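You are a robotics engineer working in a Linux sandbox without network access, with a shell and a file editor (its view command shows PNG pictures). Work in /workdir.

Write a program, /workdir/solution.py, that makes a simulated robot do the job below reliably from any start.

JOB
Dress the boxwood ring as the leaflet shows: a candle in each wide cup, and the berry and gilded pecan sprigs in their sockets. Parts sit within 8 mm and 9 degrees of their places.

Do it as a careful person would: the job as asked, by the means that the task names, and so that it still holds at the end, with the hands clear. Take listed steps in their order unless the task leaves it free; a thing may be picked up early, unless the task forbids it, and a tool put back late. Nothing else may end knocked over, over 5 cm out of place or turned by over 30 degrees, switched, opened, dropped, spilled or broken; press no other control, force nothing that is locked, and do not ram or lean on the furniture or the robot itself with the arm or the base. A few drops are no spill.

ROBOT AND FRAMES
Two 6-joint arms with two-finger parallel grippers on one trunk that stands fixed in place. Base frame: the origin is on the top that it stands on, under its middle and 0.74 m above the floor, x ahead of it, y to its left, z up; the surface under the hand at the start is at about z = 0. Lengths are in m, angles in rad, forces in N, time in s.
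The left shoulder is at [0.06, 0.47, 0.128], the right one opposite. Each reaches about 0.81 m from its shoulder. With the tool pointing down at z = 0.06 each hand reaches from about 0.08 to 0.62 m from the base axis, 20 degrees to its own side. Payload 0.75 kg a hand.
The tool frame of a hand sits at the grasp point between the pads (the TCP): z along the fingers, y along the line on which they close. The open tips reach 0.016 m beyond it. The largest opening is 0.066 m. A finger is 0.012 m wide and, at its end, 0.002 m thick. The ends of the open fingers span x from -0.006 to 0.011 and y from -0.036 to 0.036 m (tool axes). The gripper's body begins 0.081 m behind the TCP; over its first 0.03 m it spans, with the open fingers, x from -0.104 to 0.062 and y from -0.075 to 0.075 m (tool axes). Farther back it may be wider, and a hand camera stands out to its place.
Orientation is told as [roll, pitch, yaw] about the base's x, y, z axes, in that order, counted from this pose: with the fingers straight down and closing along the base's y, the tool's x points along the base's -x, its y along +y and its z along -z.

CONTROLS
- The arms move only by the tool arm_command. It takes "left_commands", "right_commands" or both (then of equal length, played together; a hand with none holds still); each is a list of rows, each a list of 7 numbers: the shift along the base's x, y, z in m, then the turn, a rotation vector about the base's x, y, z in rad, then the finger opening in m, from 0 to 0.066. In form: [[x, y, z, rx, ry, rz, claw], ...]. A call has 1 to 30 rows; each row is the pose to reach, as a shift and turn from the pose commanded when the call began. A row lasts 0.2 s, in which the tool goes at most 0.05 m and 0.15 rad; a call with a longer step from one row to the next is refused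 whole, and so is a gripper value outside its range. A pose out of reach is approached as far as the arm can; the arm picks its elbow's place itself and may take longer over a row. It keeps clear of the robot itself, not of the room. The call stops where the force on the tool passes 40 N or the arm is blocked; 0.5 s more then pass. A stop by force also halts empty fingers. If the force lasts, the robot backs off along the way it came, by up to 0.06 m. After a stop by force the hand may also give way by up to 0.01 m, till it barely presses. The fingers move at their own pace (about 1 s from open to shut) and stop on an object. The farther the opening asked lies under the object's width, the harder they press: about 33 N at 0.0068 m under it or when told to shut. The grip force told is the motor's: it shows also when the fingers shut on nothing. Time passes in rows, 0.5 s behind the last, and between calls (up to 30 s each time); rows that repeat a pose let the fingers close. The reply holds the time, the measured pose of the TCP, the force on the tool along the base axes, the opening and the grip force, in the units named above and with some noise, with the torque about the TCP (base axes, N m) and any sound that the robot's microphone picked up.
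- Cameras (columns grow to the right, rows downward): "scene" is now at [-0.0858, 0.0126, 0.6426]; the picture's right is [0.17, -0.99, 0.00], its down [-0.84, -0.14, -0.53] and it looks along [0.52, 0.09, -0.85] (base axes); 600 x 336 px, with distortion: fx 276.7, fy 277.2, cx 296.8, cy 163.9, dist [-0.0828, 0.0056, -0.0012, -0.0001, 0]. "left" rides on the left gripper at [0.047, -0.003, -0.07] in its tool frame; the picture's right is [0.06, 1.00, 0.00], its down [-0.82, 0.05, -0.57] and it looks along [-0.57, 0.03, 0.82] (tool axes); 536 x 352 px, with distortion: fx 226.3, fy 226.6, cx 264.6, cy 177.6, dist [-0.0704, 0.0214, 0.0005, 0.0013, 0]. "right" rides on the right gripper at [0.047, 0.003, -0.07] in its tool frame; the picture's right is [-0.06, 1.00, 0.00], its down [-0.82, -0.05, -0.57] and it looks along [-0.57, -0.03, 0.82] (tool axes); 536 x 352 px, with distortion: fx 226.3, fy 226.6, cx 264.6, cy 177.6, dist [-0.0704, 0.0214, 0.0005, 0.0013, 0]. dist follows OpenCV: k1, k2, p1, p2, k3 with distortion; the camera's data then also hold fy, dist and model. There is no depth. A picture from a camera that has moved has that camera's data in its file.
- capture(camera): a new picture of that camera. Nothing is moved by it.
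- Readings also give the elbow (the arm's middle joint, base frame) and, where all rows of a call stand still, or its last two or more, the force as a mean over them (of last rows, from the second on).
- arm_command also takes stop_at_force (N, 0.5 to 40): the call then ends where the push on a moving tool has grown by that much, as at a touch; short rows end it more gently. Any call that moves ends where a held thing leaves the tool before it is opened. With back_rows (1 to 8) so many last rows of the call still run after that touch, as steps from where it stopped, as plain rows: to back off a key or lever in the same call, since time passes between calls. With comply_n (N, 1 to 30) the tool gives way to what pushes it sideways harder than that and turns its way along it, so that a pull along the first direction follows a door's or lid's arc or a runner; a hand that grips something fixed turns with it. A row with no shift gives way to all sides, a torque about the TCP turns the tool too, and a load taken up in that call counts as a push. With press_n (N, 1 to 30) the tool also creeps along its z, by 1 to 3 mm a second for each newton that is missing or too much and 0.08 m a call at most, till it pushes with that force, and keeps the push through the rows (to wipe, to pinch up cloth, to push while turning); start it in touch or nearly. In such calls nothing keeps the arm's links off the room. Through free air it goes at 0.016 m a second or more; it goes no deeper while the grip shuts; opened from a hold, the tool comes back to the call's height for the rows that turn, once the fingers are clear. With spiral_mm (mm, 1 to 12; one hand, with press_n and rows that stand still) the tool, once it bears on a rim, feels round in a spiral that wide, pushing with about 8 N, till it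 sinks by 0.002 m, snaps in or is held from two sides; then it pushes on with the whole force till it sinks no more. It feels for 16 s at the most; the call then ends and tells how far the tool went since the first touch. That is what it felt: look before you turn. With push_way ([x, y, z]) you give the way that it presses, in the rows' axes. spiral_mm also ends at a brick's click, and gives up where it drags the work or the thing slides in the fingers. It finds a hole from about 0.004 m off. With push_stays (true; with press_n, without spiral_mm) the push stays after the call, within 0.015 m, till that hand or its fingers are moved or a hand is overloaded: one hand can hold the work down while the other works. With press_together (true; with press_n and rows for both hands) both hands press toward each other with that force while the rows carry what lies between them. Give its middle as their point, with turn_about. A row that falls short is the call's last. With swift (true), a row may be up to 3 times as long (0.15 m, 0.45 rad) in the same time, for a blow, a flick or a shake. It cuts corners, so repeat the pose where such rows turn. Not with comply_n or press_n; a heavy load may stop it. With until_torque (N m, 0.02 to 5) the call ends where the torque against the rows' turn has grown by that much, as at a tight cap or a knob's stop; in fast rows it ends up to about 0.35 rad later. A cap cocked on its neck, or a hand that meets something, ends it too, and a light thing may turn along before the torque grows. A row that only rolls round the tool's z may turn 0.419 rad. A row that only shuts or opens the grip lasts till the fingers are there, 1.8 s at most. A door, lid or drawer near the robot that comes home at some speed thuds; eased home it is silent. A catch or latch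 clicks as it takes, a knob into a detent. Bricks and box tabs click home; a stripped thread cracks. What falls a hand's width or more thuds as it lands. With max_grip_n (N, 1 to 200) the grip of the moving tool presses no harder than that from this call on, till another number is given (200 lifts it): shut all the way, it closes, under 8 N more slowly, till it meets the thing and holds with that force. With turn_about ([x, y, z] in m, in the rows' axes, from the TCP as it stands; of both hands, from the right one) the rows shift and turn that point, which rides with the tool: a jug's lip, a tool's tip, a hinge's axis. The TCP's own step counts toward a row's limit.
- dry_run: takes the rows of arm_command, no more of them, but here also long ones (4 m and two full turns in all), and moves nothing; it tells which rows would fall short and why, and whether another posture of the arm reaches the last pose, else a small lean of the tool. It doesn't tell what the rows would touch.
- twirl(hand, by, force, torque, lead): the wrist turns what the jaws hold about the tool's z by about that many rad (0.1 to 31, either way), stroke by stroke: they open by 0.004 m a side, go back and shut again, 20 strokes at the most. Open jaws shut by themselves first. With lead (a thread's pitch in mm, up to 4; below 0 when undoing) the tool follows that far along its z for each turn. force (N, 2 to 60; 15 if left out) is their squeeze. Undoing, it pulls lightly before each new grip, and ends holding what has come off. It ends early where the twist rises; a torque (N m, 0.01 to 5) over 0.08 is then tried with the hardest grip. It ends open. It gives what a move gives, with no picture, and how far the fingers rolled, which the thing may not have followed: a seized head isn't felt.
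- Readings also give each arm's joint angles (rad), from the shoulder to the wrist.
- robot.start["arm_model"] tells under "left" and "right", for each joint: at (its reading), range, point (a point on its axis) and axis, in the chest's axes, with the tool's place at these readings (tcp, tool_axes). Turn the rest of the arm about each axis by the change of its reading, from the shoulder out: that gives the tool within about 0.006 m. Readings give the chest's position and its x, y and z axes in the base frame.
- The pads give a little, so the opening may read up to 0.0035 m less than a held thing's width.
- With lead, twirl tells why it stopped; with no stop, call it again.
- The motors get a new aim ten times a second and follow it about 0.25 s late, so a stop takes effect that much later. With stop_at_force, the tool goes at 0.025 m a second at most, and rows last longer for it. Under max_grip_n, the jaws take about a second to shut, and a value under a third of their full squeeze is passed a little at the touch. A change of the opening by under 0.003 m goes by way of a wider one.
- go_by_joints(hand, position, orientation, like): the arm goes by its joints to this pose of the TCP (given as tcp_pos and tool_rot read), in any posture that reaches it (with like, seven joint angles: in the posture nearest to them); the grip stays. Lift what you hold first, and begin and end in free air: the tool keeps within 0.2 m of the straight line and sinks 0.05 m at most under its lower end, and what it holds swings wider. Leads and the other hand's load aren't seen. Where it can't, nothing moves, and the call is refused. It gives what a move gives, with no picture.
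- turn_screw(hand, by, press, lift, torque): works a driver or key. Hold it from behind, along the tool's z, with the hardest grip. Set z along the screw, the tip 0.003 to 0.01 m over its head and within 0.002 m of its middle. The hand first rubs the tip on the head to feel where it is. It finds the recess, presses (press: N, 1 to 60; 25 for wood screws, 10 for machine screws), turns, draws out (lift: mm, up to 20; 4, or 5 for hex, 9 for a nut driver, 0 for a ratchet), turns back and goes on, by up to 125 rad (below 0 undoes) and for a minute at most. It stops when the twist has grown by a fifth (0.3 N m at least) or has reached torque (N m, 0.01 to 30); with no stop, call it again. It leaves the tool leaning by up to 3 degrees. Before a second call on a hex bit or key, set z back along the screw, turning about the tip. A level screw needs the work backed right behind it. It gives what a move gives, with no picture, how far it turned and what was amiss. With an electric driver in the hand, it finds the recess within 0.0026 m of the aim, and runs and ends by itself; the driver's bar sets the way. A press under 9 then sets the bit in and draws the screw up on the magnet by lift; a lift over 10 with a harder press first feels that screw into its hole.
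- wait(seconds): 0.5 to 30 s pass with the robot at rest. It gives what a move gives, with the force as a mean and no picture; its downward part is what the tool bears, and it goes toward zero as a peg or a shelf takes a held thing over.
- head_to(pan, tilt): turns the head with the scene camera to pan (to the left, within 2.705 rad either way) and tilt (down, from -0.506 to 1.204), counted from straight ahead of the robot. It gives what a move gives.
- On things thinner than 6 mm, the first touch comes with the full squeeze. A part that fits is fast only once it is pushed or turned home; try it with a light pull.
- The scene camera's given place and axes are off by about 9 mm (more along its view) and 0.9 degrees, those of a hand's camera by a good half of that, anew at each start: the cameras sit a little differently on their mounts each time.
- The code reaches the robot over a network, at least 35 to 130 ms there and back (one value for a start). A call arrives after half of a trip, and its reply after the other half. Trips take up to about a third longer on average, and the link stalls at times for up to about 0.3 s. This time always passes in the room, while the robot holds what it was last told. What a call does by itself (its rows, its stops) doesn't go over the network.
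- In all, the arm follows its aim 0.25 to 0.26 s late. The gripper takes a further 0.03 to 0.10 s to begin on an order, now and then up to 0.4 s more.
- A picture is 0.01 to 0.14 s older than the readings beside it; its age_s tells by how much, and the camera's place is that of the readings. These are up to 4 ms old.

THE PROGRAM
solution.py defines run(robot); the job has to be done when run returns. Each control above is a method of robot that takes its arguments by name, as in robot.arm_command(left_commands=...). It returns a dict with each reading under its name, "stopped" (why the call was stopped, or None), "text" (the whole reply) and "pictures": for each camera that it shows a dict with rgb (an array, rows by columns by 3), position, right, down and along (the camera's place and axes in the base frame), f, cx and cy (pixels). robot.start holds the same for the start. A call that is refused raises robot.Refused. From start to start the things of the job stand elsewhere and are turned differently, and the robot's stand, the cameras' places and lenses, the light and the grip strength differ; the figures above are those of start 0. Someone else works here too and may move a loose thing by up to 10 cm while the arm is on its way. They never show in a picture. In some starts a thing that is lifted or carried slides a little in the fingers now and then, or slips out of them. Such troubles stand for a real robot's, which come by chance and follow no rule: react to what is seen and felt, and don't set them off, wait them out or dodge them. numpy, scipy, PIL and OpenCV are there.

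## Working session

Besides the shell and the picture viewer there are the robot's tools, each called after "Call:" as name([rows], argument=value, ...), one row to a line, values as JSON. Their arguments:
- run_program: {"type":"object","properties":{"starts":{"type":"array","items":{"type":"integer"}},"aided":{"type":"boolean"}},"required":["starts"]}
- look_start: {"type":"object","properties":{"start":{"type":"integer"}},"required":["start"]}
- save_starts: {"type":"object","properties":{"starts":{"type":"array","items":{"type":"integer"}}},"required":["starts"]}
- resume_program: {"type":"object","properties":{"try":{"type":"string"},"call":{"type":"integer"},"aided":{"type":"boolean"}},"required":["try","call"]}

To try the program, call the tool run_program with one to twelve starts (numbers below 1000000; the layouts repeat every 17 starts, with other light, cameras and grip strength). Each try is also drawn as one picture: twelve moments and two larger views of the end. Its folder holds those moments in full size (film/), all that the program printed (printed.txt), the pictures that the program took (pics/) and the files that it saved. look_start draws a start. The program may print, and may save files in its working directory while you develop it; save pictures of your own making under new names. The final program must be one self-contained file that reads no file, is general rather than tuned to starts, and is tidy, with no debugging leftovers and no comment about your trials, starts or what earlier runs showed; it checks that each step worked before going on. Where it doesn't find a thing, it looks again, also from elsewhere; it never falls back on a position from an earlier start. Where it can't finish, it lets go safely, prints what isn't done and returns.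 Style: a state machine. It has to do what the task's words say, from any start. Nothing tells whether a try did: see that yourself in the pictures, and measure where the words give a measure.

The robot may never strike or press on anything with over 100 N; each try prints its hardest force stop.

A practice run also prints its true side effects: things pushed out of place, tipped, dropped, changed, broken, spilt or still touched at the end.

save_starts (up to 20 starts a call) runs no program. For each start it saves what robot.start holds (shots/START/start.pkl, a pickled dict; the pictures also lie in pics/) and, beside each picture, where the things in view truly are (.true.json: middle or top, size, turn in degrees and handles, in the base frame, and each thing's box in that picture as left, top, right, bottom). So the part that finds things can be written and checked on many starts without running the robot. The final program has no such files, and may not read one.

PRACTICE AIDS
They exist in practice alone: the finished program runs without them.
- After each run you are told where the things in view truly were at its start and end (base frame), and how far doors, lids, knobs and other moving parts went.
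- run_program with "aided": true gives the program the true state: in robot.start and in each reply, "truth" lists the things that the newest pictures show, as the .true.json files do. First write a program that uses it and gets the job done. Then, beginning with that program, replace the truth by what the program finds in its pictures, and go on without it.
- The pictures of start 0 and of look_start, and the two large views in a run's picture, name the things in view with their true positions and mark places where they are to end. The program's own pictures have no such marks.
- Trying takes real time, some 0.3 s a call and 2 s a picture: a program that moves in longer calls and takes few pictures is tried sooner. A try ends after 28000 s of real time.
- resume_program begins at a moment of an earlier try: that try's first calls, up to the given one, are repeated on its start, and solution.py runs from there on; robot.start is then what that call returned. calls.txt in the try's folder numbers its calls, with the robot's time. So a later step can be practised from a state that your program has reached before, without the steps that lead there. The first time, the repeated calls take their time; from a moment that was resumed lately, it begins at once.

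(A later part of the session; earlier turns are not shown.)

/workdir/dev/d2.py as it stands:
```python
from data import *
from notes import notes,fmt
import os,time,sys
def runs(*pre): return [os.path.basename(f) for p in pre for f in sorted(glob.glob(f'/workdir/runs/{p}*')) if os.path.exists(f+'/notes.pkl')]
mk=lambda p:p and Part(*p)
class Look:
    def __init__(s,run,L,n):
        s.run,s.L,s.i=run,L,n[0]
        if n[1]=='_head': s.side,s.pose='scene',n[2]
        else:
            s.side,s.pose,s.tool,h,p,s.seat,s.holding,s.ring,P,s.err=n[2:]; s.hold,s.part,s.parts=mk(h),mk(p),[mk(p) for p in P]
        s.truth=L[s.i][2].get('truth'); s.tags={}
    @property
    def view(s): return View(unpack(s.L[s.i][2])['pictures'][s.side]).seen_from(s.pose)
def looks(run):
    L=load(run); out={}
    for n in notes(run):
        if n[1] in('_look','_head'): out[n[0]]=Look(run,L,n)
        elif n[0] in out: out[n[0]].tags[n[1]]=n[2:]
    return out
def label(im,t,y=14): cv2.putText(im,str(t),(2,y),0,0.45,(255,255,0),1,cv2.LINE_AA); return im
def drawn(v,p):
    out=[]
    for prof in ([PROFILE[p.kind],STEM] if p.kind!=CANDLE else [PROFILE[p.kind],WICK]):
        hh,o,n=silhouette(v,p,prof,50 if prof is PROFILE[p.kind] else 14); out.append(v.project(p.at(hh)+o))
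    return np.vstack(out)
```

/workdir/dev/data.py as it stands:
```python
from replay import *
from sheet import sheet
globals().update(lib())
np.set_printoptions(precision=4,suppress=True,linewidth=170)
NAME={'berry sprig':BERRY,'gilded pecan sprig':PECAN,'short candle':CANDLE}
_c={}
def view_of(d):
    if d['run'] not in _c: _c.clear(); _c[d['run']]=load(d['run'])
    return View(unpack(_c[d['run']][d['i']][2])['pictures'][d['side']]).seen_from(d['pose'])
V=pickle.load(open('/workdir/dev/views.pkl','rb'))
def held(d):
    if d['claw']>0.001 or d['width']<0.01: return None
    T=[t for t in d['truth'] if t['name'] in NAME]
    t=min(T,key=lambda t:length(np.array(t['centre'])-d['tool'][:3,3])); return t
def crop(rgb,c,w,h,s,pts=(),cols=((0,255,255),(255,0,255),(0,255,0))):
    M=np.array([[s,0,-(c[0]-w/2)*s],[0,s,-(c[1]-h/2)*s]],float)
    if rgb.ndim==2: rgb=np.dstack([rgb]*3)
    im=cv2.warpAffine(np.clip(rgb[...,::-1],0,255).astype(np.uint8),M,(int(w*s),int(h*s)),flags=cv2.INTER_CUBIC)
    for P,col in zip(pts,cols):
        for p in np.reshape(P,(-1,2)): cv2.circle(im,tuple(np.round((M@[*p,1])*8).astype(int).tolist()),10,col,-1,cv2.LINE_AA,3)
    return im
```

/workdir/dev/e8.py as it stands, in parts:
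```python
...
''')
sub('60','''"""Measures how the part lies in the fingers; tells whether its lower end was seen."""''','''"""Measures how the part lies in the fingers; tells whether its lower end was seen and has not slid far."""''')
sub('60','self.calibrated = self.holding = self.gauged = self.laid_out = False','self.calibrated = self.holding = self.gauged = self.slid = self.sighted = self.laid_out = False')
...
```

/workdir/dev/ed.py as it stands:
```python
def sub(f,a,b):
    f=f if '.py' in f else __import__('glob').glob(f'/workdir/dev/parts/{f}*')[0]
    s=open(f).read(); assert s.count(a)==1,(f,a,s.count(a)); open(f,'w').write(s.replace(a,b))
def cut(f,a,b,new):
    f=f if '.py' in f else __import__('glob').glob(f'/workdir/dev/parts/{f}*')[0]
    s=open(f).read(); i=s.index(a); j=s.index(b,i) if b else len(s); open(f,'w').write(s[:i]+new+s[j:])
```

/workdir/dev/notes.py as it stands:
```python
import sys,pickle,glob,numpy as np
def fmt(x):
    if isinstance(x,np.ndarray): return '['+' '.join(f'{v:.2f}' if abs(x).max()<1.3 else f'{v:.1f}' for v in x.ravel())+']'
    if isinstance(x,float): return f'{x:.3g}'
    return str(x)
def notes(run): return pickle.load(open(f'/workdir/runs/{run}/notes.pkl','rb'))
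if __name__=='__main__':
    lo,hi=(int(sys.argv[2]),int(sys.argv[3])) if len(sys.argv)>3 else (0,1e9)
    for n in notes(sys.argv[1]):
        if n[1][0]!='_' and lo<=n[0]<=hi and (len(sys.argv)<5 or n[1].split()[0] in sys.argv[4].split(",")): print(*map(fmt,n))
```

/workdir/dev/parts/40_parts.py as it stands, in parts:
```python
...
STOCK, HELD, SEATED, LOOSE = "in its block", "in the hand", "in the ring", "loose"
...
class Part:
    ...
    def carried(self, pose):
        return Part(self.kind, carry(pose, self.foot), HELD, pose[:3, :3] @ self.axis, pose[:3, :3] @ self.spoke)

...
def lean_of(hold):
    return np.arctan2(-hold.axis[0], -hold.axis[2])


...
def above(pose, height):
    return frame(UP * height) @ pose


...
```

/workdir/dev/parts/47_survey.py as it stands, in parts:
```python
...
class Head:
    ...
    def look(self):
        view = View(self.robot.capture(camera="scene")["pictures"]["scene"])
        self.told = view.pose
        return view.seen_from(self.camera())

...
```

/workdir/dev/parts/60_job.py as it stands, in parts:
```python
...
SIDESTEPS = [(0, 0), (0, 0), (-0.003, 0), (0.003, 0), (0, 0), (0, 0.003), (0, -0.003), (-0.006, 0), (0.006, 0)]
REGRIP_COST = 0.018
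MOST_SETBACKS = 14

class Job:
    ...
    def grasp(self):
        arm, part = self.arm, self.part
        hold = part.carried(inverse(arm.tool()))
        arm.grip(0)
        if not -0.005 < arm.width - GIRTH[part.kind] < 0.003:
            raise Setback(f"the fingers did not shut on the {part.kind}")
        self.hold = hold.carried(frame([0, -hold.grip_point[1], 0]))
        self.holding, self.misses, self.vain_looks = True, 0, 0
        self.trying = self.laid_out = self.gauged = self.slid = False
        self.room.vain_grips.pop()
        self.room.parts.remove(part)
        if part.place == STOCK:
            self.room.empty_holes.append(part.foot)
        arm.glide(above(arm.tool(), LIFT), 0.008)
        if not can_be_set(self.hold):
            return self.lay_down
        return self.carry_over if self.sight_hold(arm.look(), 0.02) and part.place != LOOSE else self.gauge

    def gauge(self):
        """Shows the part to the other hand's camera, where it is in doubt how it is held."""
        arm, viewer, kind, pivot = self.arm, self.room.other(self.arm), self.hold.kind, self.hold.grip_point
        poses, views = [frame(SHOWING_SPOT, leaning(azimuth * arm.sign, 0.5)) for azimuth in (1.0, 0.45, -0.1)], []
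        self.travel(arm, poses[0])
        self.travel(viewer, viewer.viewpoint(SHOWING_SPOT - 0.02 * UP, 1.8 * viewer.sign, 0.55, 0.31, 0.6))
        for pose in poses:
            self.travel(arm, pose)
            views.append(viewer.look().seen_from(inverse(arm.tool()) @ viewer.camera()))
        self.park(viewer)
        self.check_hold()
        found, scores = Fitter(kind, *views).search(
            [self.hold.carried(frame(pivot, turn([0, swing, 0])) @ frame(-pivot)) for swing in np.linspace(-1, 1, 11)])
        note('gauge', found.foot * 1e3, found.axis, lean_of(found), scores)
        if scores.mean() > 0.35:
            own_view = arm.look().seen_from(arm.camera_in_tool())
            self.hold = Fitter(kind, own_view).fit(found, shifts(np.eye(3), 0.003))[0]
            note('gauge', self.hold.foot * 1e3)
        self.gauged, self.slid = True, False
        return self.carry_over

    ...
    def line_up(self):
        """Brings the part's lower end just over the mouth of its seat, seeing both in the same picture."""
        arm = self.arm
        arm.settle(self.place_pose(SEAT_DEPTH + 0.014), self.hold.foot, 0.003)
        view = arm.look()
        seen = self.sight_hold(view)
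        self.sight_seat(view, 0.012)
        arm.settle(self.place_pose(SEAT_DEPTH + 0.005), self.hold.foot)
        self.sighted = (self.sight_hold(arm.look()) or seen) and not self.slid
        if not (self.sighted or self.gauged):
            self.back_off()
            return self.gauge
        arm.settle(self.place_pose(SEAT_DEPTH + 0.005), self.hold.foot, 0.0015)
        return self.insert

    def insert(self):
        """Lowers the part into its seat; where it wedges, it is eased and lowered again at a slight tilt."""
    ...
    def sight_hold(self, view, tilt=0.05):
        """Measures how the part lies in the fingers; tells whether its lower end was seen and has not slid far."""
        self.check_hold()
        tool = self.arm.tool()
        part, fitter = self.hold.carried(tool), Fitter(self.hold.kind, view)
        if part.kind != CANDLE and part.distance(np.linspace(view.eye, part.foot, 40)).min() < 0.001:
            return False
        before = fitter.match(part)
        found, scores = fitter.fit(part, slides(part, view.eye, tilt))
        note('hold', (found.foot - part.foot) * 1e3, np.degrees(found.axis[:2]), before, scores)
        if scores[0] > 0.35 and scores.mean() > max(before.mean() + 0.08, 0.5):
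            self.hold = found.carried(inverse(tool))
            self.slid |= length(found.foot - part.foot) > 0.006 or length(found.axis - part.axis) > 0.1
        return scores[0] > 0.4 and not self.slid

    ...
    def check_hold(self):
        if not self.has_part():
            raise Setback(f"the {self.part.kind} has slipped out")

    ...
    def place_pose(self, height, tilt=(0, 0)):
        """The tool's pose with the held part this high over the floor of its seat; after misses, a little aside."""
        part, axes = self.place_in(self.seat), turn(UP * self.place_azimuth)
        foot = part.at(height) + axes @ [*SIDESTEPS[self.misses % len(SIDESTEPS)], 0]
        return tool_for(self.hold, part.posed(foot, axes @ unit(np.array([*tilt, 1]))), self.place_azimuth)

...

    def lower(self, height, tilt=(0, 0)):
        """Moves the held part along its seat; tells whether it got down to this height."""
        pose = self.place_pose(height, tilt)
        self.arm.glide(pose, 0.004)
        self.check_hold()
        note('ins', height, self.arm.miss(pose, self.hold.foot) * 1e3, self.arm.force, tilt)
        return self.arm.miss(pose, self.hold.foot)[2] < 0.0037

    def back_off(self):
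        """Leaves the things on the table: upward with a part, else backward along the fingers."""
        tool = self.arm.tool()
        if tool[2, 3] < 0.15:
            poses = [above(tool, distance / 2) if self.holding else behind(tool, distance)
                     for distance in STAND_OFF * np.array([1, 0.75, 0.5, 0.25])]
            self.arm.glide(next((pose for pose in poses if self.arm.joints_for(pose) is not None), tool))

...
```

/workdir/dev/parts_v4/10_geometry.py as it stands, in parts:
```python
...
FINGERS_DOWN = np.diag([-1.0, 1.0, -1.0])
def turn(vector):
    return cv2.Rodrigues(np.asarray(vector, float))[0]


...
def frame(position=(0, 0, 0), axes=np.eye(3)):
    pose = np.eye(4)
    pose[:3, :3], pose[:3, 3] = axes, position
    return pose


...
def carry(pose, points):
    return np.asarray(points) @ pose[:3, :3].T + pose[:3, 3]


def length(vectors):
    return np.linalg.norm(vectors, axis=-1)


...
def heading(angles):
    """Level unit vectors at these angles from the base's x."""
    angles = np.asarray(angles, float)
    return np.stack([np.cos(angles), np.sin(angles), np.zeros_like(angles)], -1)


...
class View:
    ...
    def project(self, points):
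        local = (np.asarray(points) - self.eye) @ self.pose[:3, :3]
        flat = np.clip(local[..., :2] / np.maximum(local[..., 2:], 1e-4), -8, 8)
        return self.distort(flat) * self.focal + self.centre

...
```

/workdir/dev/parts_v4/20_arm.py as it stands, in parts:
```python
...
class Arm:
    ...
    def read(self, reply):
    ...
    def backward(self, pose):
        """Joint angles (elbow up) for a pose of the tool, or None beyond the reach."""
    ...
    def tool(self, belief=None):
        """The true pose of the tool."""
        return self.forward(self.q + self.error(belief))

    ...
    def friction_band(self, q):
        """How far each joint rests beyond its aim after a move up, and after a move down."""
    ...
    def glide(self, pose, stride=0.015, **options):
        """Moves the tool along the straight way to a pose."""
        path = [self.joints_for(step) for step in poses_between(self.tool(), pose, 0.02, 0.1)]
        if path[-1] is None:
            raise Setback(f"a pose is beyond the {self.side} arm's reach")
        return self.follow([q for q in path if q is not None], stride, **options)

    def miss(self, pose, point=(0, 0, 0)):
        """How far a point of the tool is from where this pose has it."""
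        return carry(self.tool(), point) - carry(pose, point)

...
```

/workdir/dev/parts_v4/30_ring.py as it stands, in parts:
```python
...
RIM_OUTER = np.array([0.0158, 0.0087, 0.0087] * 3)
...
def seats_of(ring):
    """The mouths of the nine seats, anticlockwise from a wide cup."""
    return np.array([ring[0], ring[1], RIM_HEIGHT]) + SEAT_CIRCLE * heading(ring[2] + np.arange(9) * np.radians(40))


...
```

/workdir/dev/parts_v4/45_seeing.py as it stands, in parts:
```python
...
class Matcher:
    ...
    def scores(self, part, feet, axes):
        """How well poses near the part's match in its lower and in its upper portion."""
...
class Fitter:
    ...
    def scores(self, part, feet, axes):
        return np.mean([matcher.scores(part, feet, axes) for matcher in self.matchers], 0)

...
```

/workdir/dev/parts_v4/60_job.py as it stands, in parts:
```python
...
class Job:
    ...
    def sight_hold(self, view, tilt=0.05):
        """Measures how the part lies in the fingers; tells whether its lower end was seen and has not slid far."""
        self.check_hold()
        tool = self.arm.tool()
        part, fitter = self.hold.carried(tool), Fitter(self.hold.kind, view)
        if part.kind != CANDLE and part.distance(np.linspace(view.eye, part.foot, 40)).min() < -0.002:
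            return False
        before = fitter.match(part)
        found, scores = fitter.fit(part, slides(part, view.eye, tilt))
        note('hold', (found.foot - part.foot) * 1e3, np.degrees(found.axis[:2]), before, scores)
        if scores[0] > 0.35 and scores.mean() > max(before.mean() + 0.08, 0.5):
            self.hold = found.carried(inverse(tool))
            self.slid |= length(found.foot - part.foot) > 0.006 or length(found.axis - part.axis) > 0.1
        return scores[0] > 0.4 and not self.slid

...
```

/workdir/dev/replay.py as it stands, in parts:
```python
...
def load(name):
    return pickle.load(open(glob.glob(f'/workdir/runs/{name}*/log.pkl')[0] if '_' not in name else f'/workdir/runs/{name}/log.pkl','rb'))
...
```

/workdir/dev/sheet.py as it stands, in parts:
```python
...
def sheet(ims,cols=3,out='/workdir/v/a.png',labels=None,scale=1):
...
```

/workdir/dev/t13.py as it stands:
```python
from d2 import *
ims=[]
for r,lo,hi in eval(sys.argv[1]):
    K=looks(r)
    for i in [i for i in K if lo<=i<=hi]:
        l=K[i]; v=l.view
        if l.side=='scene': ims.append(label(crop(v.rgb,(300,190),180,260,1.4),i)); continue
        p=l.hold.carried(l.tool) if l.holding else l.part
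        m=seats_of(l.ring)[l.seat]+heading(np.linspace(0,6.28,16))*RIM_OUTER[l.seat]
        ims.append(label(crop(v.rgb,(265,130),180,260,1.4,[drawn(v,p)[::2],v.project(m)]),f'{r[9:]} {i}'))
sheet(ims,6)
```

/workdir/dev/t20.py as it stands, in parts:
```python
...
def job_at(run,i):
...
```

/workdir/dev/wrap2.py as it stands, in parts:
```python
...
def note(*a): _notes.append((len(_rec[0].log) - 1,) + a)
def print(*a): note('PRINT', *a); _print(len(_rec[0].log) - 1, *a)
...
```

```bash
cd /workdir/dev; python notes.py 027_start3012 66 103 gauge,plan,part,hold,mouth,ins,ver,PRINT | cut -c1-130; python t13.py "[('027_start3012',84,102),('027_start3012',149,154)]"; python - <<'E'
import sys; sys.path.insert(0,'/workdir/dev')
from d2 import *
K=looks('027_start3012')
for i,l in K.items():
    if 80<i<270 and l.side=='right' and l.holding: print(i,fmt(l.hold.foot*1e3),fmt(l.hold.axis),round(lean_of(l.hold),2),fmt(np.degrees(l.err)))
E
```

```text
68 hold [0.33 0.46 -0.21] [-0.16 -0.35] [0.40 0.82] [0.49 0.82]
69 ins 0.011 [0.0 0.2 -1.5] [0.7 -0.1 3.1] (0, 0)
70 ins 0.005 [-0.15 -0.09 -1.25] [0.0 -0.2 1.8] (0, 0)
71 ins -0.001 [-0.05 0.24 0.68] [0.0 0.7 5.9] (0, 0)
74 ver 1 [1.0 3.0 -0.6] [0.88 0.88]
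81 plan right 4 52.1 0.52 57 [5.8]
83 part [-5.5 -8.4 -0.2] [0.88 0.88] [148.0 -304.3 7.8]
84 plan right 4 51.6 0.52 57 [-2.0]
86 part [-0.66 0.52 -0.06] [0.88 0.88] [147.3 -303.8 7.8]
88 part [0.1 -1.5 0.0] [0.88 0.88] [147.5 -305.3 7.8]
91 part [1.0 -2.9 0.8] [0.87 0.87] [148.5 -308.2 8.6]
96 hold [-4.3 1.0 -0.1] [1.3 -1.1] [-0.08 0.74] [0.48 0.81]
98 hold [-0.6 -2.1 -0.3] [1.17 -0.20] [0.09 0.76] [0.54 0.86]
98 mouth [0.20 -1.20 0.00] 0.7393709
102 mouth [-2.2 -2.2 0.0] 0.27203658
96 [31.2 -0.1 55.2] [-0.49 0.00 -0.87] 0.52 [-1.1 0.8 1.2 1.6 -3.4 -1.4]
98 [34.9 0.8 53.1] [-0.52 -0.01 -0.85] 0.55 [-1.1 0.8 1.2 1.6 -3.4 -1.4]
102 [36.9 0.8 52.2] [-0.52 -0.03 -0.85] 0.55 [-1.1 0.8 1.2 1.6 -3.4 -1.4]
107 [36.9 0.8 52.2] [-0.52 -0.03 -0.85] 0.55 [-1.1 0.8 1.2 1.6 -3.4 -1.4]
120 [36.9 0.8 52.2] [-0.52 -0.03 -0.85] 0.55 [-1.1 0.8 1.2 1.6 -3.4 -1.4]
123 [36.9 0.8 52.2] [-0.52 -0.03 -0.85] 0.55 [-1.1 0.8 1.2 1.6 -3.4 -1.4]
125 [36.9 0.8 52.2] [-0.52 -0.03 -0.85] 0.55 [-1.1 0.8 1.2 1.6 -3.4 -1.4]
129 [36.9 0.8 52.2] [-0.52 -0.03 -0.85] 0.55 [-1.1 0.8 1.2 1.6 -3.4 -1.4]
134 [36.9 0.8 52.2] [-0.52 -0.03 -0.85] 0.55 [-1.1 0.8 1.2 1.6 -3.4 -1.4]
154 [31.2 -0.1 54.8] [-0.50 0.00 -0.87] 0.52 [-1.1 0.8 1.2 1.6 -3.4 -1.4]
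166 [35.5 -1.0 50.4] [-0.54 0.01 -0.84] 0.57 [-1.1 0.8 1.2 1.6 -3.4 -1.4]
170 [35.5 -1.0 50.4] [-0.54 0.01 -0.84] 0.57 [-1.1 0.8 1.2 1.6 -3.4 -1.3]
173 [35.5 -1.0 50.4] [-0.54 0.01 -0.84] 0.57 [-1.1 0.8 1.2 1.6 -3.4 -1.3]
192 [35.5 -1.0 50.4] [-0.54 0.01 -0.84] 0.57 [-1.1 0.8 1.2 1.6 -3.4 -1.4]
199 [40.3 -1.0 46.4] [-0.61 -0.01 -0.80] 0.65 [-1.1 0.8 1.2 1.6 -3.4 -1.4]
226 [32.0 -0.1 54.7] [-0.50 0.00 -0.86] 0.53 [-1.1 0.8 1.2 1.6 -3.4 -1.4]
228 [33.2 -2.4 53.1] [-0.53 0.02 -0.85] 0.55 [-1.1 0.8 1.2 1.6 -3.4 -1.4]
231 [33.2 -2.4 53.1] [-0.53 0.02 -0.85] 0.55 [-1.1 0.8 1.2 1.6 -3.4 -1.3]
238 [33.2 -2.4 53.1] [-0.53 0.02 -0.85] 0.55 [-1.1 0.8 1.2 1.6 -3.4 -1.3]
242 [33.2 -2.4 53.1] [-0.53 0.02 -0.85] 0.55 [-1.1 0.8 1.2 1.6 -3.4 -1.4]
246 [35.6 -2.4 50.7] [-0.57 0.03 -0.82] 0.61 [-1.1 0.8 1.2 1.6 -3.4 -1.4]
250 [35.6 -2.4 50.7] [-0.57 0.03 -0.82] 0.61 [-1.1 0.8 1.2 1.6 -3.4 -1.4]
252 [39.5 -2.1 47.9] [-0.64 0.02 -0.77] 0.7 [-1.1 0.8 1.2 1.6 -3.4 -1.4]
256 [39.5 -2.1 47.9] [-0.64 0.02 -0.77] 0.7 [-1.1 0.8 1.2 1.6 -3.4 -1.4]
258 [40.5 -2.0 45.5] [-0.66 0.02 -0.75] 0.72 [-1.1 0.8 1.2 1.6 -3.4 -1.4]
```

View /workdir/v/a.png

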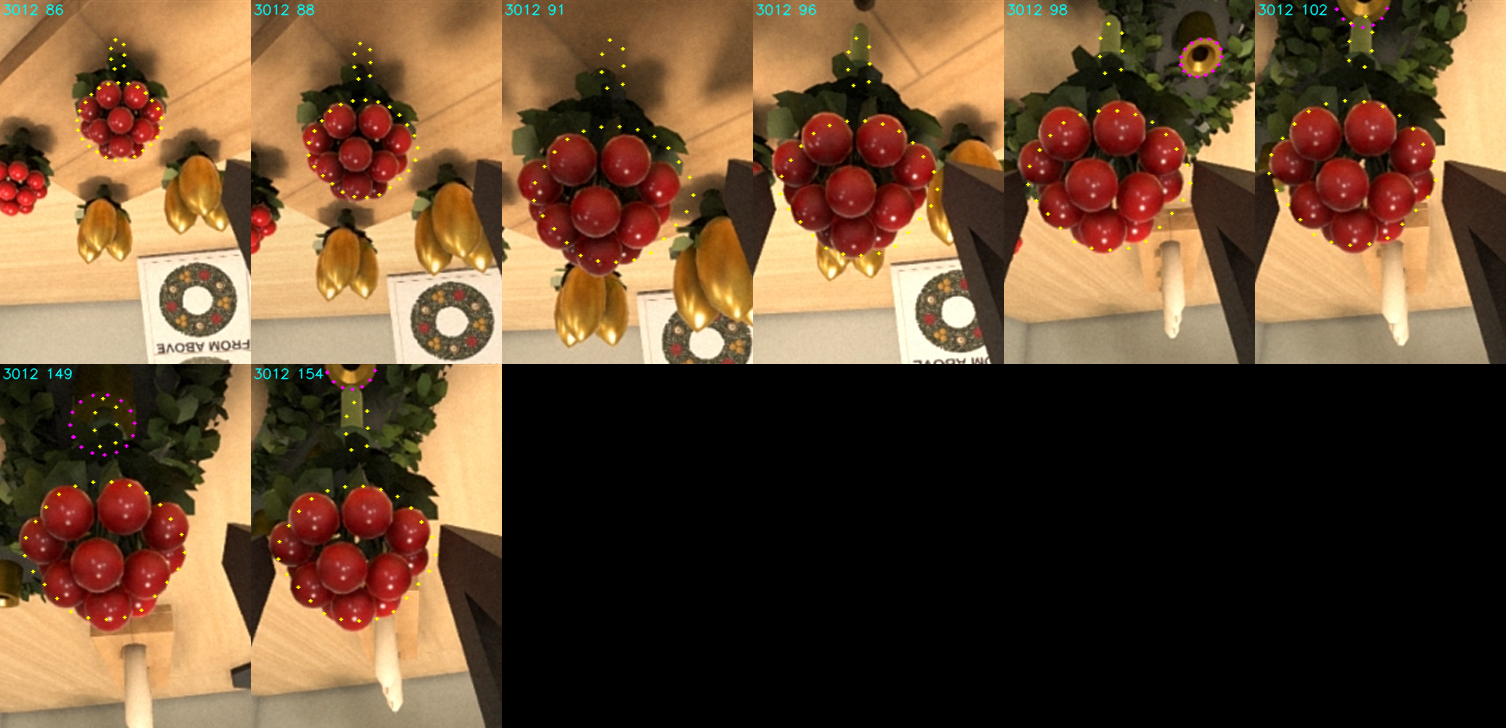

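```bash
cd /workdir/dev; cat > t39.py <<'E'
from d2 import *
r=sys.argv[1]; lo,hi=int(sys.argv[2]),int(sys.argv[3])
K=looks(r); L=load(r); ims=[]
for i,l in K.items():
    if lo<=i<=hi and l.side=='left': ims.append(label(crop(l.view.rgb,(265,176),260,260,1.4),i))
for i in map(int,sys.argv[4:]):
    l=K[i]; v=l.view
    if l.side=='scene': ims.append(label(crop(v.rgb,(300,200),260,260,1.4),i)); continue
    m=seats_of(l.ring)[l.seat]+heading(np.linspace(0,6.28,16))*RIM_OUTER[l.seat]
    ims.append(label(crop(v.rgb,(265,130),260,260,1.4,[drawn(v,l.hold.carried(l.tool))[::2],v.project(m)]),i))
sheet(ims,4)
E
python t39.py 027_start3012 103 118 238 242 258 266 $(python -c "
from d2 import *
K=looks('027_start3012'); print(min(i for i in K if i>266 and K[i].side=='scene'))")
```

```text
(no output)
```

View /workdir/v/a.png

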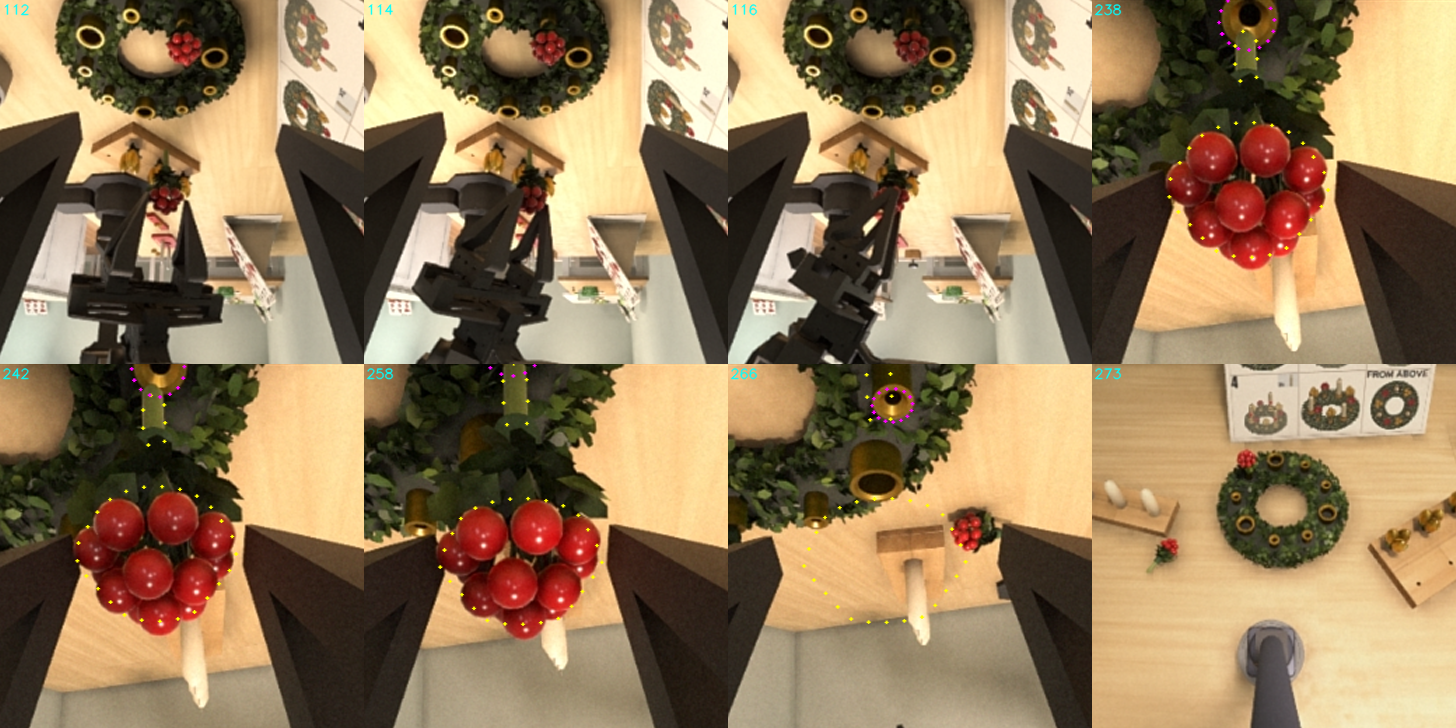

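```bash
cd /workdir/dev; cat > t40.py <<'E'
from t20 import *
r=sys.argv[1]; lo,hi=int(sys.argv[2]),int(sys.argv[3])
j,L=job_at(r,lo); a=j.arm
print('eye',fmt(np.array([l for i,l in looks(r).items() if i>=lo and l.side!='scene'][0].tool).T[:3,:3]@([l for i,l in looks(r).items() if i>=lo and l.side!='scene'][0].pose-[l for i,l in looks(r).items() if i>=lo and l.side!='scene'][0].tool)[:3,3]*1e3))
for k in range(lo,hi+1):
    n,kw,rep=L[k]
    if n!='arm_command': continue
    a.read(rep); rows=kw[a.side+'_commands']
    print(k,len(rows),fmt(np.array(rows[-1][:3])*1e3+1e-9),'foot',fmt((carry(a.tool(),j.hold.foot)-seats_of(j.belief['ring'])[j.seat])*1e3),'q',np.round(a.q*1e3).astype(int),round(a.width*1e3,1),rep[a.side+'_gripper_force'],'REACH' if 'reach' in rep['text'] else '')
E
python t40.py 027_start3012 228 253
```

```text
eye [32.1 6.0 -62.5]
229 2 [-28.8 40.8 -5.1] foot [-0.4 -0.7 26.8] q [1309  137 1777   11  699   -7] 39.2 28.0 
230 1 [4.8 -3.6 -20.8] foot [2.0 0.4 13.0] q [1305  160 1794   13  661   -6] 39.2 27.6 
232 1 [-3.3 0.9 -8.9] foot [2.2 -0.9 4.1] q [1304  166 1820   16  624  -13] 39.2 27.8 
233 1 [-2.2 4.1 16.6] foot [-0.2 -0.6 4.4] q [1308  166 1818   16  629  -14] 39.2 28.0 
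234 1 [4.9 -5.5 -5.2] foot [-0.1 -0.9 4.0] q [1309  166 1819   12  628   -6] 39.2 27.8 
235 1 [0.8 1.6 2.8] foot [-0.1 -2.9 4.1] q [1307  164 1820   13  635   -9] 39.2 27.7 
236 1 [0.9 2.5 -2.9] foot [1.1 -2.8 4.3] q [1305  164 1819   15  635  -10] 39.2 27.0 
237 1 [-3.8 -0.8 -2.5] foot [1.4 -1.8 4.9] q [1305  163 1820   12  630   -7] 39.2 28.0 
239 4 [-0.7 -1.3 -22.6] foot [0.0 0.3 -4.3] q [1304  177 1838   35  589  -31] 39.2 27.9 
240 2 [0.9 3.1 41.7] foot [1.3 -0.3 17.1] q [1303  143 1809   24  647  -19] 39.2 27.8 
241 1 [-2.2 -0.2 -13.5] foot [2.4 -2.3 15.1] q [1303  150 1800   12  664  -11] 39.2 28.1 
243 3 [4.5 -3.9 -3.7] foot [2.9 1.4 6.4] q [1296  145 1862   54  555  -50] 39.2 28.1 
244 1 [-5.9 1.6 -11.9] foot [2.8 0.2 4.4] q [1297  146 1867   45  551  -39] 39.2 28.1 
245 1 [0.7 4.1 5.3] foot [1.0 0.8 3.9] q [1305  147 1867   29  550  -20] 39.2 27.8 
247 4 [4.7 -4.7 -19.4] foot [1.8 3.8 -4.6] q [1302  162 1885   50  502  -41] 39.2 28.4 
248 2 [-1.6 4.1 41.9] foot [1.8 5.0 14.6] q [1300  135 1851   51  561  -38] 39.2 27.0 
249 1 [-4.8 -7.4 -7.8] foot [1.3 -0.2 14.3] q [1301  125 1861   36  570  -26] 39.2 27.4 
251 4 [-1.1 1.6 -9.5] foot [2.5 4.0 5.1] q [1305  113 1956   44  399  -38] 39.2 28.2 
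253 4 [2.9 -0.3 -25.3] foot [3.1 6.8 -0.7] q [1304  125 1971   62  355  -56] 39.2 28.6 
```

```bash
cd /workdir/dev; cat > t41.py <<'E'
from t20 import *
r=sys.argv[1]; lo,hi=int(sys.argv[2]),int(sys.argv[3])
j,L=job_at(r,lo); a=j.arm
k0=max(k for k in range(lo) if L[k][0]=='go_by_joints' and L[k][1]['hand']==a.side)
kw=L[k0][1]; aim=frame(kw['position'],Rotation.from_euler('xyz',kw['orientation']).as_matrix()@FINGERS_DOWN)
for k in range(k0+1,hi+1):
    n,kw,rep=L[k]
    if n!='arm_command' or a.side+'_commands' not in kw: continue
    q0=a.q.copy(); a.read(rep); row=kw[a.side+'_commands'][-1]
    aim=frame(aim[:3,3]+row[:3],turn(row[3:6])@aim[:3,:3])
    if k>=lo:
        b=a.friction_band(a.q)*1e3; d=(a.q-a.backward(aim))*1e3
        print(k,'dq',np.round((a.q-q0)*1e3).astype(int),'q-aim',np.round(d).astype(int),'band',np.round(b[:,1]).astype(int),np.round(b[:,2]).astype(int),a.force)
E
python t41.py 027_start3012 229 263; echo; python t41.py 027_start3012 58 72
```

```text
229 dq [ 102   87 -100  -83    9  151] q-aim [ -2   9  23   1 -10  -5] band [ 6 27] [ 2 19] [-1.1 -4.8 -0.6]
230 dq [ -4  23  16   1 -38   1] q-aim [ 6 13 -4 -4  6 10] band [ 6 27] [ 2 19] [-0.3  0.   2.4]
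232 dq [ -1   6  26   3 -37  -7] q-aim [-1  8  5 -3 -3  6] band [ 6 27] [ 2 19] [0.3 0.9 2.1]
233 dq [ 5  0 -2  0  5  0] q-aim [-3 32 17 -4 -1  0] band [ 6 27] [ 2 19] [ 0.3  0.2 -3.1]
234 dq [ 1  0  2 -4 -1  7] q-aim [10 32  5 -9 -3  7] band [ 6 27] [ 2 19] [ 1.8  6.5 -0.6]
235 dq [-2 -2  1  1  8 -2] q-aim [10 30 12 -9  4 11] band [ 6 27] [ 2 19] [-0.3  2.4 -3. ]
236 dq [-3  0 -1  1 -1 -1] q-aim [ 8 18 18 -9  6 11] band [ 6 27] [ 2 19] [-0.3 -0.9 -2.4]
237 dq [ 1 -1  0 -2 -5  2] q-aim [  2  18  12 -12   2  14] band [ 6 27] [ 2 19] [ 2.   0.4 -0.9]
239 dq [ -1  14  19  22 -41 -24] q-aim [ 1 -1  1  6  4 -5] band [ 6 27] [ 2 19] [-0.6 -0.9  1.6]
240 dq [ -1 -34 -29 -11  58  13] q-aim [ 0 24 23 -4 -3  1] band [ 6 27] [ 2 19] [ 0.5  0.4 -3.6]
241 dq [  0   7  -8 -12  17   8] q-aim [-8  5 15 -4  5 -5] band [ 6 27] [ 2 19] [-0.5 -5.1 -1.9]
243 dq [  -7   -5   62   42 -110  -39] q-aim [  2  27   0   8  10 -10] band [ 6 27] [ 2 19] [1.2 6.3 0.5]
244 dq [ 2  1  5 -9 -3 11] q-aim [-11   4   4   6   8 -14] band [ 6 27] [ 2 19] [ 1.3 -0.4  0.6]
245 dq [  7   1   0 -15  -1  19] q-aim [-5  5 18 -8  8  4] band [ 6 27] [ 2 19] [-1.1 -4.8 -1. ]
247 dq [ -3  15  18  20 -48 -21] q-aim [ 6 -2  1  0  4  4] band [ 6 27] [ 2 19] [-1.4  0.7  2. ]
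248 dq [ -2 -27 -34   1  59   3] q-aim [ -2  32  17  10  -1 -12] band [ 6 27] [ 2 19] [ 0.1  1.7 -4.9]
249 dq [  1 -10  10 -15   9  12] q-aim [-7 29  2  0 -1 -4] band [ 6 26] [ 2 19] [ 2.6  6.  -1.5]
251 dq [   4  -13   95    8 -171  -13] q-aim [-7 28  5 -3  0  5] band [ 5 25] [ 2 19] [ 1.2  6.5 -1.1]
253 dq [ -1  12  15  18 -44 -18] q-aim [-1 -7  0  6  0 -3] band [ 5 26] [ 2 19] [ 0.3 -0.6  9.2]
254 dq [  1 -34 -28 -21  57  22] q-aim [ 1 28 21 -6 -5  1] band [ 5 25] [ 2 19] [ 0.  0. -3.]
255 dq [  0  26 -26 -21  24  28] q-aim [  0   7  19 -15  -2  17] band [ 5 26] [ 2 19] [ 0.1 -5.9 -0.1]
257 dq [  1   8  34  29 -66 -39] q-aim [-7  4  4  5  9 -4] band [ 5 26] [ 2 19] [-0.1  0.4  2.5]
259 dq [  5  -6  18 -10 -40  13] q-aim [-4 26  0 -1 15 -1] band [ 5 26] [ 2 19] [ 2.6  6.  -2.9]
260 dq [-1  2  5 -3 -8 -2] q-aim [ 9  5  4 -6  8  6] band [ 5 25] [ 2 19] [-0.8 -1.1  1.5]
261 dq [ -5  25  19  33 -54 -31] q-aim [  4   4   5  13  -1 -11] band [ 5 26] [ 2 18] [-0.5  1.4  2.9]
262 dq [  2  15   6 -11 -19  16] q-aim [-6  8  3 -4  0  4] band [ 5 26] [ 2 18] [1.6 2.5 2.1]
263 dq [  1   4   7  10 -18  -9] q-aim [ 1 -1  3 -6  1 13] band [ 5 26] [ 1 18] [-0.5  0.4  5.9]

59 dq [   28  1018 -1207  -439    14   895] q-aim [-4  5 19  4  8 -5] band [ 8 33] [ 2 20] [-3.6 -6.  -1.3]
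61 dq [  71   87 -135  -47   54   88] q-aim [ -2   5  24   9  -3 -11] band [ 8 35] [ 2 20] [-3.2 -6.5 -1.5]
62 dq [ -3  13  32  -3 -45   5] q-aim [ 3  6  5  6  5 -7] band [ 8 35] [ 2 20] [-0.3  0.6  1.6]
64 dq [  0   9  18  -4 -30   7] q-aim [-6  6  7  3  1 -3] band [ 8 35] [ 2 19] [0.1 0.1 2.4]
65 dq [ 0  4 -7  7  9 -6] q-aim [-7 10 16  7  5 -7] band [ 8 35] [ 2 19] [-2.2 -4.8 -0.7]
66 dq [  2   0  -1 -10   1   8] q-aim [-6 39  0  0 10 -2] band [ 8 35] [ 2 19] [ 3.7  6.2 -0.9]
67 dq [ 0 -1  2  4 -3 -4] q-aim [-1 39  1 -2  8  0] band [ 8 35] [ 2 19] [ 2.8  7.2 -0.5]
69 dq [  1  14  28  -4 -45   2] q-aim [ 0 10  3  0  3 -4] band [ 8 35] [ 2 19] [ 0.7 -0.1  3.1]
70 dq [  0   6  10   1 -15  -2] q-aim [ 0  9  3 -3  5 -6] band [ 8 35] [ 2 19] [ 0.  -0.2  1.8]
71 dq [  1   3  10  -4 -17   7] q-aim [ 1  6  4 -5  4  0] band [ 8 35] [ 2 19] [0.  0.7 5.9]
72 dq [-1  1  0 -1 -1 -4] q-aim [-1  6  4 -5  3 -5] band [ 8 35] [ 2 19] [-0.1 -0.4  0.1]
```

```bash
cd /workdir/dev; cat > t42.py <<'E'
from d2 import *
tot=0; F=[]; H=[]
for r in runs(*sys.argv[1:]):
    N=notes(r); kind=None; out=[]; first=False; was=False
    for n in N:
        if n[1]=='_look':
            if n[8] and not was: first=True
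            was=n[8]
            if n[5]: kind=n[5][0][0]
        if n[1]=='hold':
            H.append((first,length(n[2]),n[5][0],n[5].mean()-n[4].mean(),kind,r,n[0])); first=False
        if n[1]=='ins':
            if n[2]==0.011: tot+=1; F.append((n[3][2],n[4][2]))
            if n[3][2]>3.7 and n[2]!=0.012: out.append(f'{n[0]}{kind}:{n[2]*1e3:.0f}/{n[3][2]:.1f}/{n[4][2]:.0f}N')
    if out: print(r,*out[:14])
F=np.array(F); print(tot,np.percentile(F[:,0],[1,10,50,90,95]),np.percentile(F[:,1],[1,10,50,90,95]))
for k in 'bgc':
    for f in (True,False):
        a=np.array([h[1:3] for h in H if h[4]==k and h[0]==f]); print(k,f,len(a),np.percentile(a[:,0],[50,90,97,100]).round(1),np.percentile(a[:,1],[0,3,10,50]).round(2))
E
python t42.py 018 019 027; for s in 3002 3013 3015; do echo $s; python notes.py 027_start$s 0 700 gauge,PRINT | cut -c1-100; done
```

```text
018_start1021 165g:11/3.8/1N 178g:11/5.8/3N
018_start16 376c:11/4.5/6N
019_start2040 174g:-1/4.0/2N
019_start2042 176g:11/8.2/2N
019_start2063 138b:11/5.7/8N 323c:11/4.6/7N
019_start2067 179g:11/3.8/2N 189g:11/4.2/1N 195g:11/5.5/3N 497c:11/8.4/16N
019_start2084 69b:11/7.0/7N
027_start3002 252g:11/4.0/1N 308g:11/4.8/3N 455c:11/5.6/8N 463c:11/5.8/9N 602c:11/4.2/7N
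027_start3012 126b:11/5.6/7N 176b:-1/4.9/7N 179b:-1/4.2/8N 182b:-1/8.4/10N 185b:-1/6.8/12N 188b:-1/7.6/10N 202b:-1/7.5/9N 239b:11/4.8/2N 247b:11/5.0/2N 253b:11/8.1/9N 439b:11/5.1/8N
027_start3013 98b:11/7.3/8N
293 [-2.7893 -1.3563 -0.2126  2.2614  4.6699] [0.4  1.4  2.4  3.38 3.6 ]
b True 99 [1.4 3.  4.5 6.4] [0.32 0.48 0.51 0.59]
b False 251 [ 0.7  2.5  4.6 10.6] [0.02 0.31 0.39 0.54]
g True 89 [1.5 2.6 3.5 3.8] [0.13 0.38 0.51 0.59]
g False 224 [0.5 1.9 3.5 9.1] [0.13 0.27 0.37 0.53]
c True 84 [1.1 2.4 3.1 4.4] [0.47 0.56 0.59 0.69]
c False 216 [0.5 2.  3.5 6.4] [0.34 0.41 0.61 0.69]
3002
78 gauge [31.2 -1.1 48.1] [-0.56 0.04 -0.83] 0.593 [0.60 0.40]
79 gauge [34.6 -1.2 53.9]
93 PRINT retake
234 gauge [30.7 -1.1 50.5] [-0.53 -0.02 -0.85] 0.554 [0.62 0.51]
235 gauge [33.0 -0.8 51.4]
271 PRINT retake
299 gauge [26.8 -2.2 53.3] [-0.46 0.05 -0.89] 0.479 [0.65 0.53]
300 gauge [28.9 -1.6 57.2]
3013
186 gauge [28.3 1.2 49.1] [-0.52 -0.03 -0.85] 0.549 [0.64 0.55]
187 gauge [29.2 1.3 48.7]
206 PRINT retake
231 gauge [28.5 2.8 56.1] [-0.48 -0.04 -0.88] 0.503 [0.60 0.54]
232 gauge [28.7 3.1 58.2]
3015
```

```bash
cd /workdir/dev; python - <<'E'
from ed import *
sub('60',"40)).min() < 0.001:","40)).min() < -0.002:")
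sub('60',"""        if scores[0] > 0.35 and scores.mean() > max(before.mean() + 0.08, 0.5):""","""        least = 0.5 if self.gauged else 0.4
        if scores[0] > least - 0.05 and scores.mean() > max(before.mean() + 0.08, 0.5):""")
sub('60',"return scores[0] > 0.4 and not self.slid","return scores[0] > least")
sub('60',"tells whether its lower end was seen and has not slid far.","tells whether its lower end was seen.")
sub('60',"""        self.sighted = (self.sight_hold(arm.look()) or seen) and not self.slid
        if not (self.sighted or self.gauged):""","""        self.sighted = self.sight_hold(arm.look()) or seen
        if (self.slid or not self.sighted) and not self.gauged:""")
sub('60',"""        return self.carry_over if self.sight_hold(arm.look(), 0.02) and part.place != LOOSE else self.gauge""",
"""        seen = self.sight_hold(arm.look(), 0.02)
        return self.carry_over if seen and not self.slid and part.place != LOOSE else self.gauge""")
sub('60',"if scores.mean() > 0.35:\n            own_view","if scores.mean() > 0.42:\n            own_view")
sub('60',"> 0.006 or length(found.axis - part.axis) > 0.1","> 0.007 or length(found.axis - part.axis) > 0.12")
cut('60',"    def lower(self","    def back_off",'''    def lower(self, height, tilt=(0, 0)):
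        """Moves the held part along its seat, again if only friction held the arm; tells whether it got down."""
        pose = self.place_pose(height, tilt)
        for lead in (0, 0.003):
            self.arm.glide(above(pose, -lead), 0.004)
            self.check_hold()
            note('ins', height, self.arm.miss(pose, self.hold.foot) * 1e3, self.arm.force, tilt, lead)
            down = self.arm.miss(pose, self.hold.foot)[2] < 0.0037
            if down or self.arm.force[2] > TOUCH_FORCE:
                break
        return down

''')
sub('60',"REGRIP_COST = 0.018\n","TOUCH_FORCE = 4.5\nREGRIP_COST = 0.018\n")
E
python notes.py 027_start3012 267 690 gauge,lay,locate,plan,hold,ver,PRINT | cut -c1-110 | head -70
```

```text
279 locate [135.2 218.6 18.9] [0.81 -0.59 0.06] [0.59 0.78] [0.18 0.18]
304 plan left 4 29.3 1.05 57 [-13.0]
324 hold [1.2 2.0 3.5] [45.3 -35.0] [-0.01 0.74] [0.78 0.75]
334 gauge [42.4 -5.5 45.4] [-0.83 0.22 -0.52] 1.01 [0.25 0.60]
335 gauge [41.2 -9.3 46.9]
337 hold [-2.6 -1.4 0.4] [4.1 -8.9] [-0.32 0.62] [0.02 0.69]
341 hold [2.2 2.9 0.4] [-3.4 0.1] [-0.28 0.60] [0.19 0.65]
348 hold [-6.7 3.7 0.7] [4.6 -1.9] [-0.24 0.60] [0.07 0.68]
357 ver 4 [0.00 0.00 0.00] [0.00 0.00]
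357 PRINT verify: the berry sprig does not stand in its seat
370 locate [224.2 143.0 17.7] [-0.68 0.73 0.04] [0.59 0.77] [0.15 0.15]
381 plan left 4 27.1 0.76 62.3 [109.8]
395 hold [-0.32 0.34 -0.61] [-38.8 42.1] [0.67 0.80] [0.79 0.82]
406 gauge [30.6 0.3 64.3] [-0.65 0.08 -0.75] 0.717 [0.32 0.59]
407 gauge [38.2 -0.8 59.5]
409 hold [-0.3 3.8 -0.1] [-1.2 -4.8] [0.20 0.54] [0.43 0.70]
413 hold [-0.8 2.6 2.2] [-2.1 -0.2] [0.41 0.72] [0.49 0.79]
419 hold [-0.31 0.11 0.01] [0.21 0.11] [0.36 0.73] [0.38 0.73]
421 PRINT insert: a pose is beyond the left arm's reach
430 hold [3.0 -5.4 0.1] [-2.6 3.7] [-0.08 0.72] [0.38 0.73]
434 hold [0.20 -0.35 -0.49] [-0.20 0.21] [0.44 0.71] [0.45 0.71]
438 hold [0.48 -0.41 -0.68] [-0.53 -0.37] [0.30 0.71] [0.33 0.71]
442 hold [-2.5 4.9 2.6] [-0.1 -2.0] [0.31 0.70] [0.47 0.79]
449 hold [-0.34 0.76 0.38] [-0.30 0.07] [0.45 0.79] [0.47 0.81]
455 ver 4 [-1.3 0.5 -2.5] [0.85 0.85]
455 PRINT retake
456 plan left 4 31.8 0.52 57 [-74.0]
458 plan left 4 29.7 0.52 57 [-74.3]
467 hold [4.1 -2.8 -2.1] [-2.8 1.2] [-0.22 0.83] [0.39 0.82]
477 gauge [26.8 0.4 61.1] [-0.58 0.11 -0.81] 0.625 [0.25 0.57]
478 gauge [28.4 2.5 68.3]
480 hold [-1.6 -3.2 -2.3] [-2.4 2.5] [-0.02 0.33] [0.39 0.48]
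483 hold [-0.4 -2.2 -2.7] [1.3 2.1] [0.06 0.34] [0.26 0.44]
486 hold [-0.8 -3.7 -3.3] [2.4 2.4] [-0.15 0.34] [0.35 0.46]
492 ver 4 [0.93 -0.04 0.21] [-0.00 -0.00]
492 PRINT verify: the berry sprig does not stand in its seat
504 locate [56.1 172.7 18.7] [0.49 -0.87 0.03] [0.63 0.80] [0.15 0.15]
528 plan left 4 35.3 1.05 57 [-71.8]
537 hold [0.17 0.48 -0.12] [28.3 -49.8] [0.57 0.79] [0.78 0.82]
547 gauge [42.8 2.2 47.3] [-0.84 0.07 -0.54] 1 [0.35 0.62]
548 gauge [46.9 -0.3 43.7]
550 hold [-3.5 9.7 2.2] [4.6 -16.7] [0.17 0.61] [0.47 0.77]
553 hold [-0.48 0.21 -0.21] [0.48 -0.14] [0.43 0.73] [0.52 0.74]
558 hold [0.5 -2.2 0.2] [0.0 1.4] [0.36 0.74] [0.45 0.74]
564 ver 4 [-1.9 0.1 -1.1] [0.80 0.80]
564 PRINT retake
565 plan left 4 31.8 0.52 57 [-74.0]
567 plan left 4 29.2 0.52 57 [-74.4]
582 hold [4.4 -4.7 -0.6] [-2.3 1.4] [-0.24 0.82] [0.32 0.81]
592 gauge [50.7 9.0 10.7] [-1.00 -0.02 0.07] 1.64 [0.24 0.60]
593 gauge [56.4 2.7 7.2]
593 lay [0.06 0.20 0.03] [-0.07 -0.03 -1.00]
597 PRINT lay_down: the berry sprig had to be laid down
612 locate [98.9 207.0 17.0] [-0.99 -0.12 0.02] [0.64 0.78] [0.11 0.11]
613 plan left 4 41.6 0.9 57 [-172.9]
627 hold [-0.14 0.28 0.67] [-56.7 -8.1] [0.73 0.81] [0.85 0.82]
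637 gauge [36.2 -13.3 48.7] [-0.72 0.34 -0.60] 0.877 [0.33 0.59]
638 gauge [37.2 -16.2 49.3]
640 hold [2.4 1.8 0.8] [-2.2 -3.8] [-0.27 0.63] [0.19 0.66]
643 hold [1.6 5.0 1.0] [-1.9 -4.3] [-0.22 0.62] [0.17 0.64]
647 hold [2.6 -2.2 0.7] [-2.9 2.5] [-0.24 0.62] [0.12 0.67]
653 ver 4 [0.37 -0.37 0.86] [0.01 0.01]
653 PRINT verify: the berry sprig does not stand in its seat
661 plan right 4 51.1 0.52 57 [-30.8]
664 plan right 4 49.8 0.52 57 [-40.3]
674 hold [-2.1 1.7 -1.4] [-0.10 -1.08] [0.19 0.76] [0.60 0.82]
676 hold [0.04 0.14 -0.86] [0.8 1.7] [0.55 0.81] [0.58 0.85]
679 hold [0.27 -0.09 -0.10] [0.14 1.22] [0.50 0.81] [0.66 0.84]
681 hold [-0.16 -0.44 0.27] [0.18 0.37] [0.61 0.84] [0.64 0.84]
687 ver 4 [-0.6 2.2 3.5] [0.91 0.91]
```

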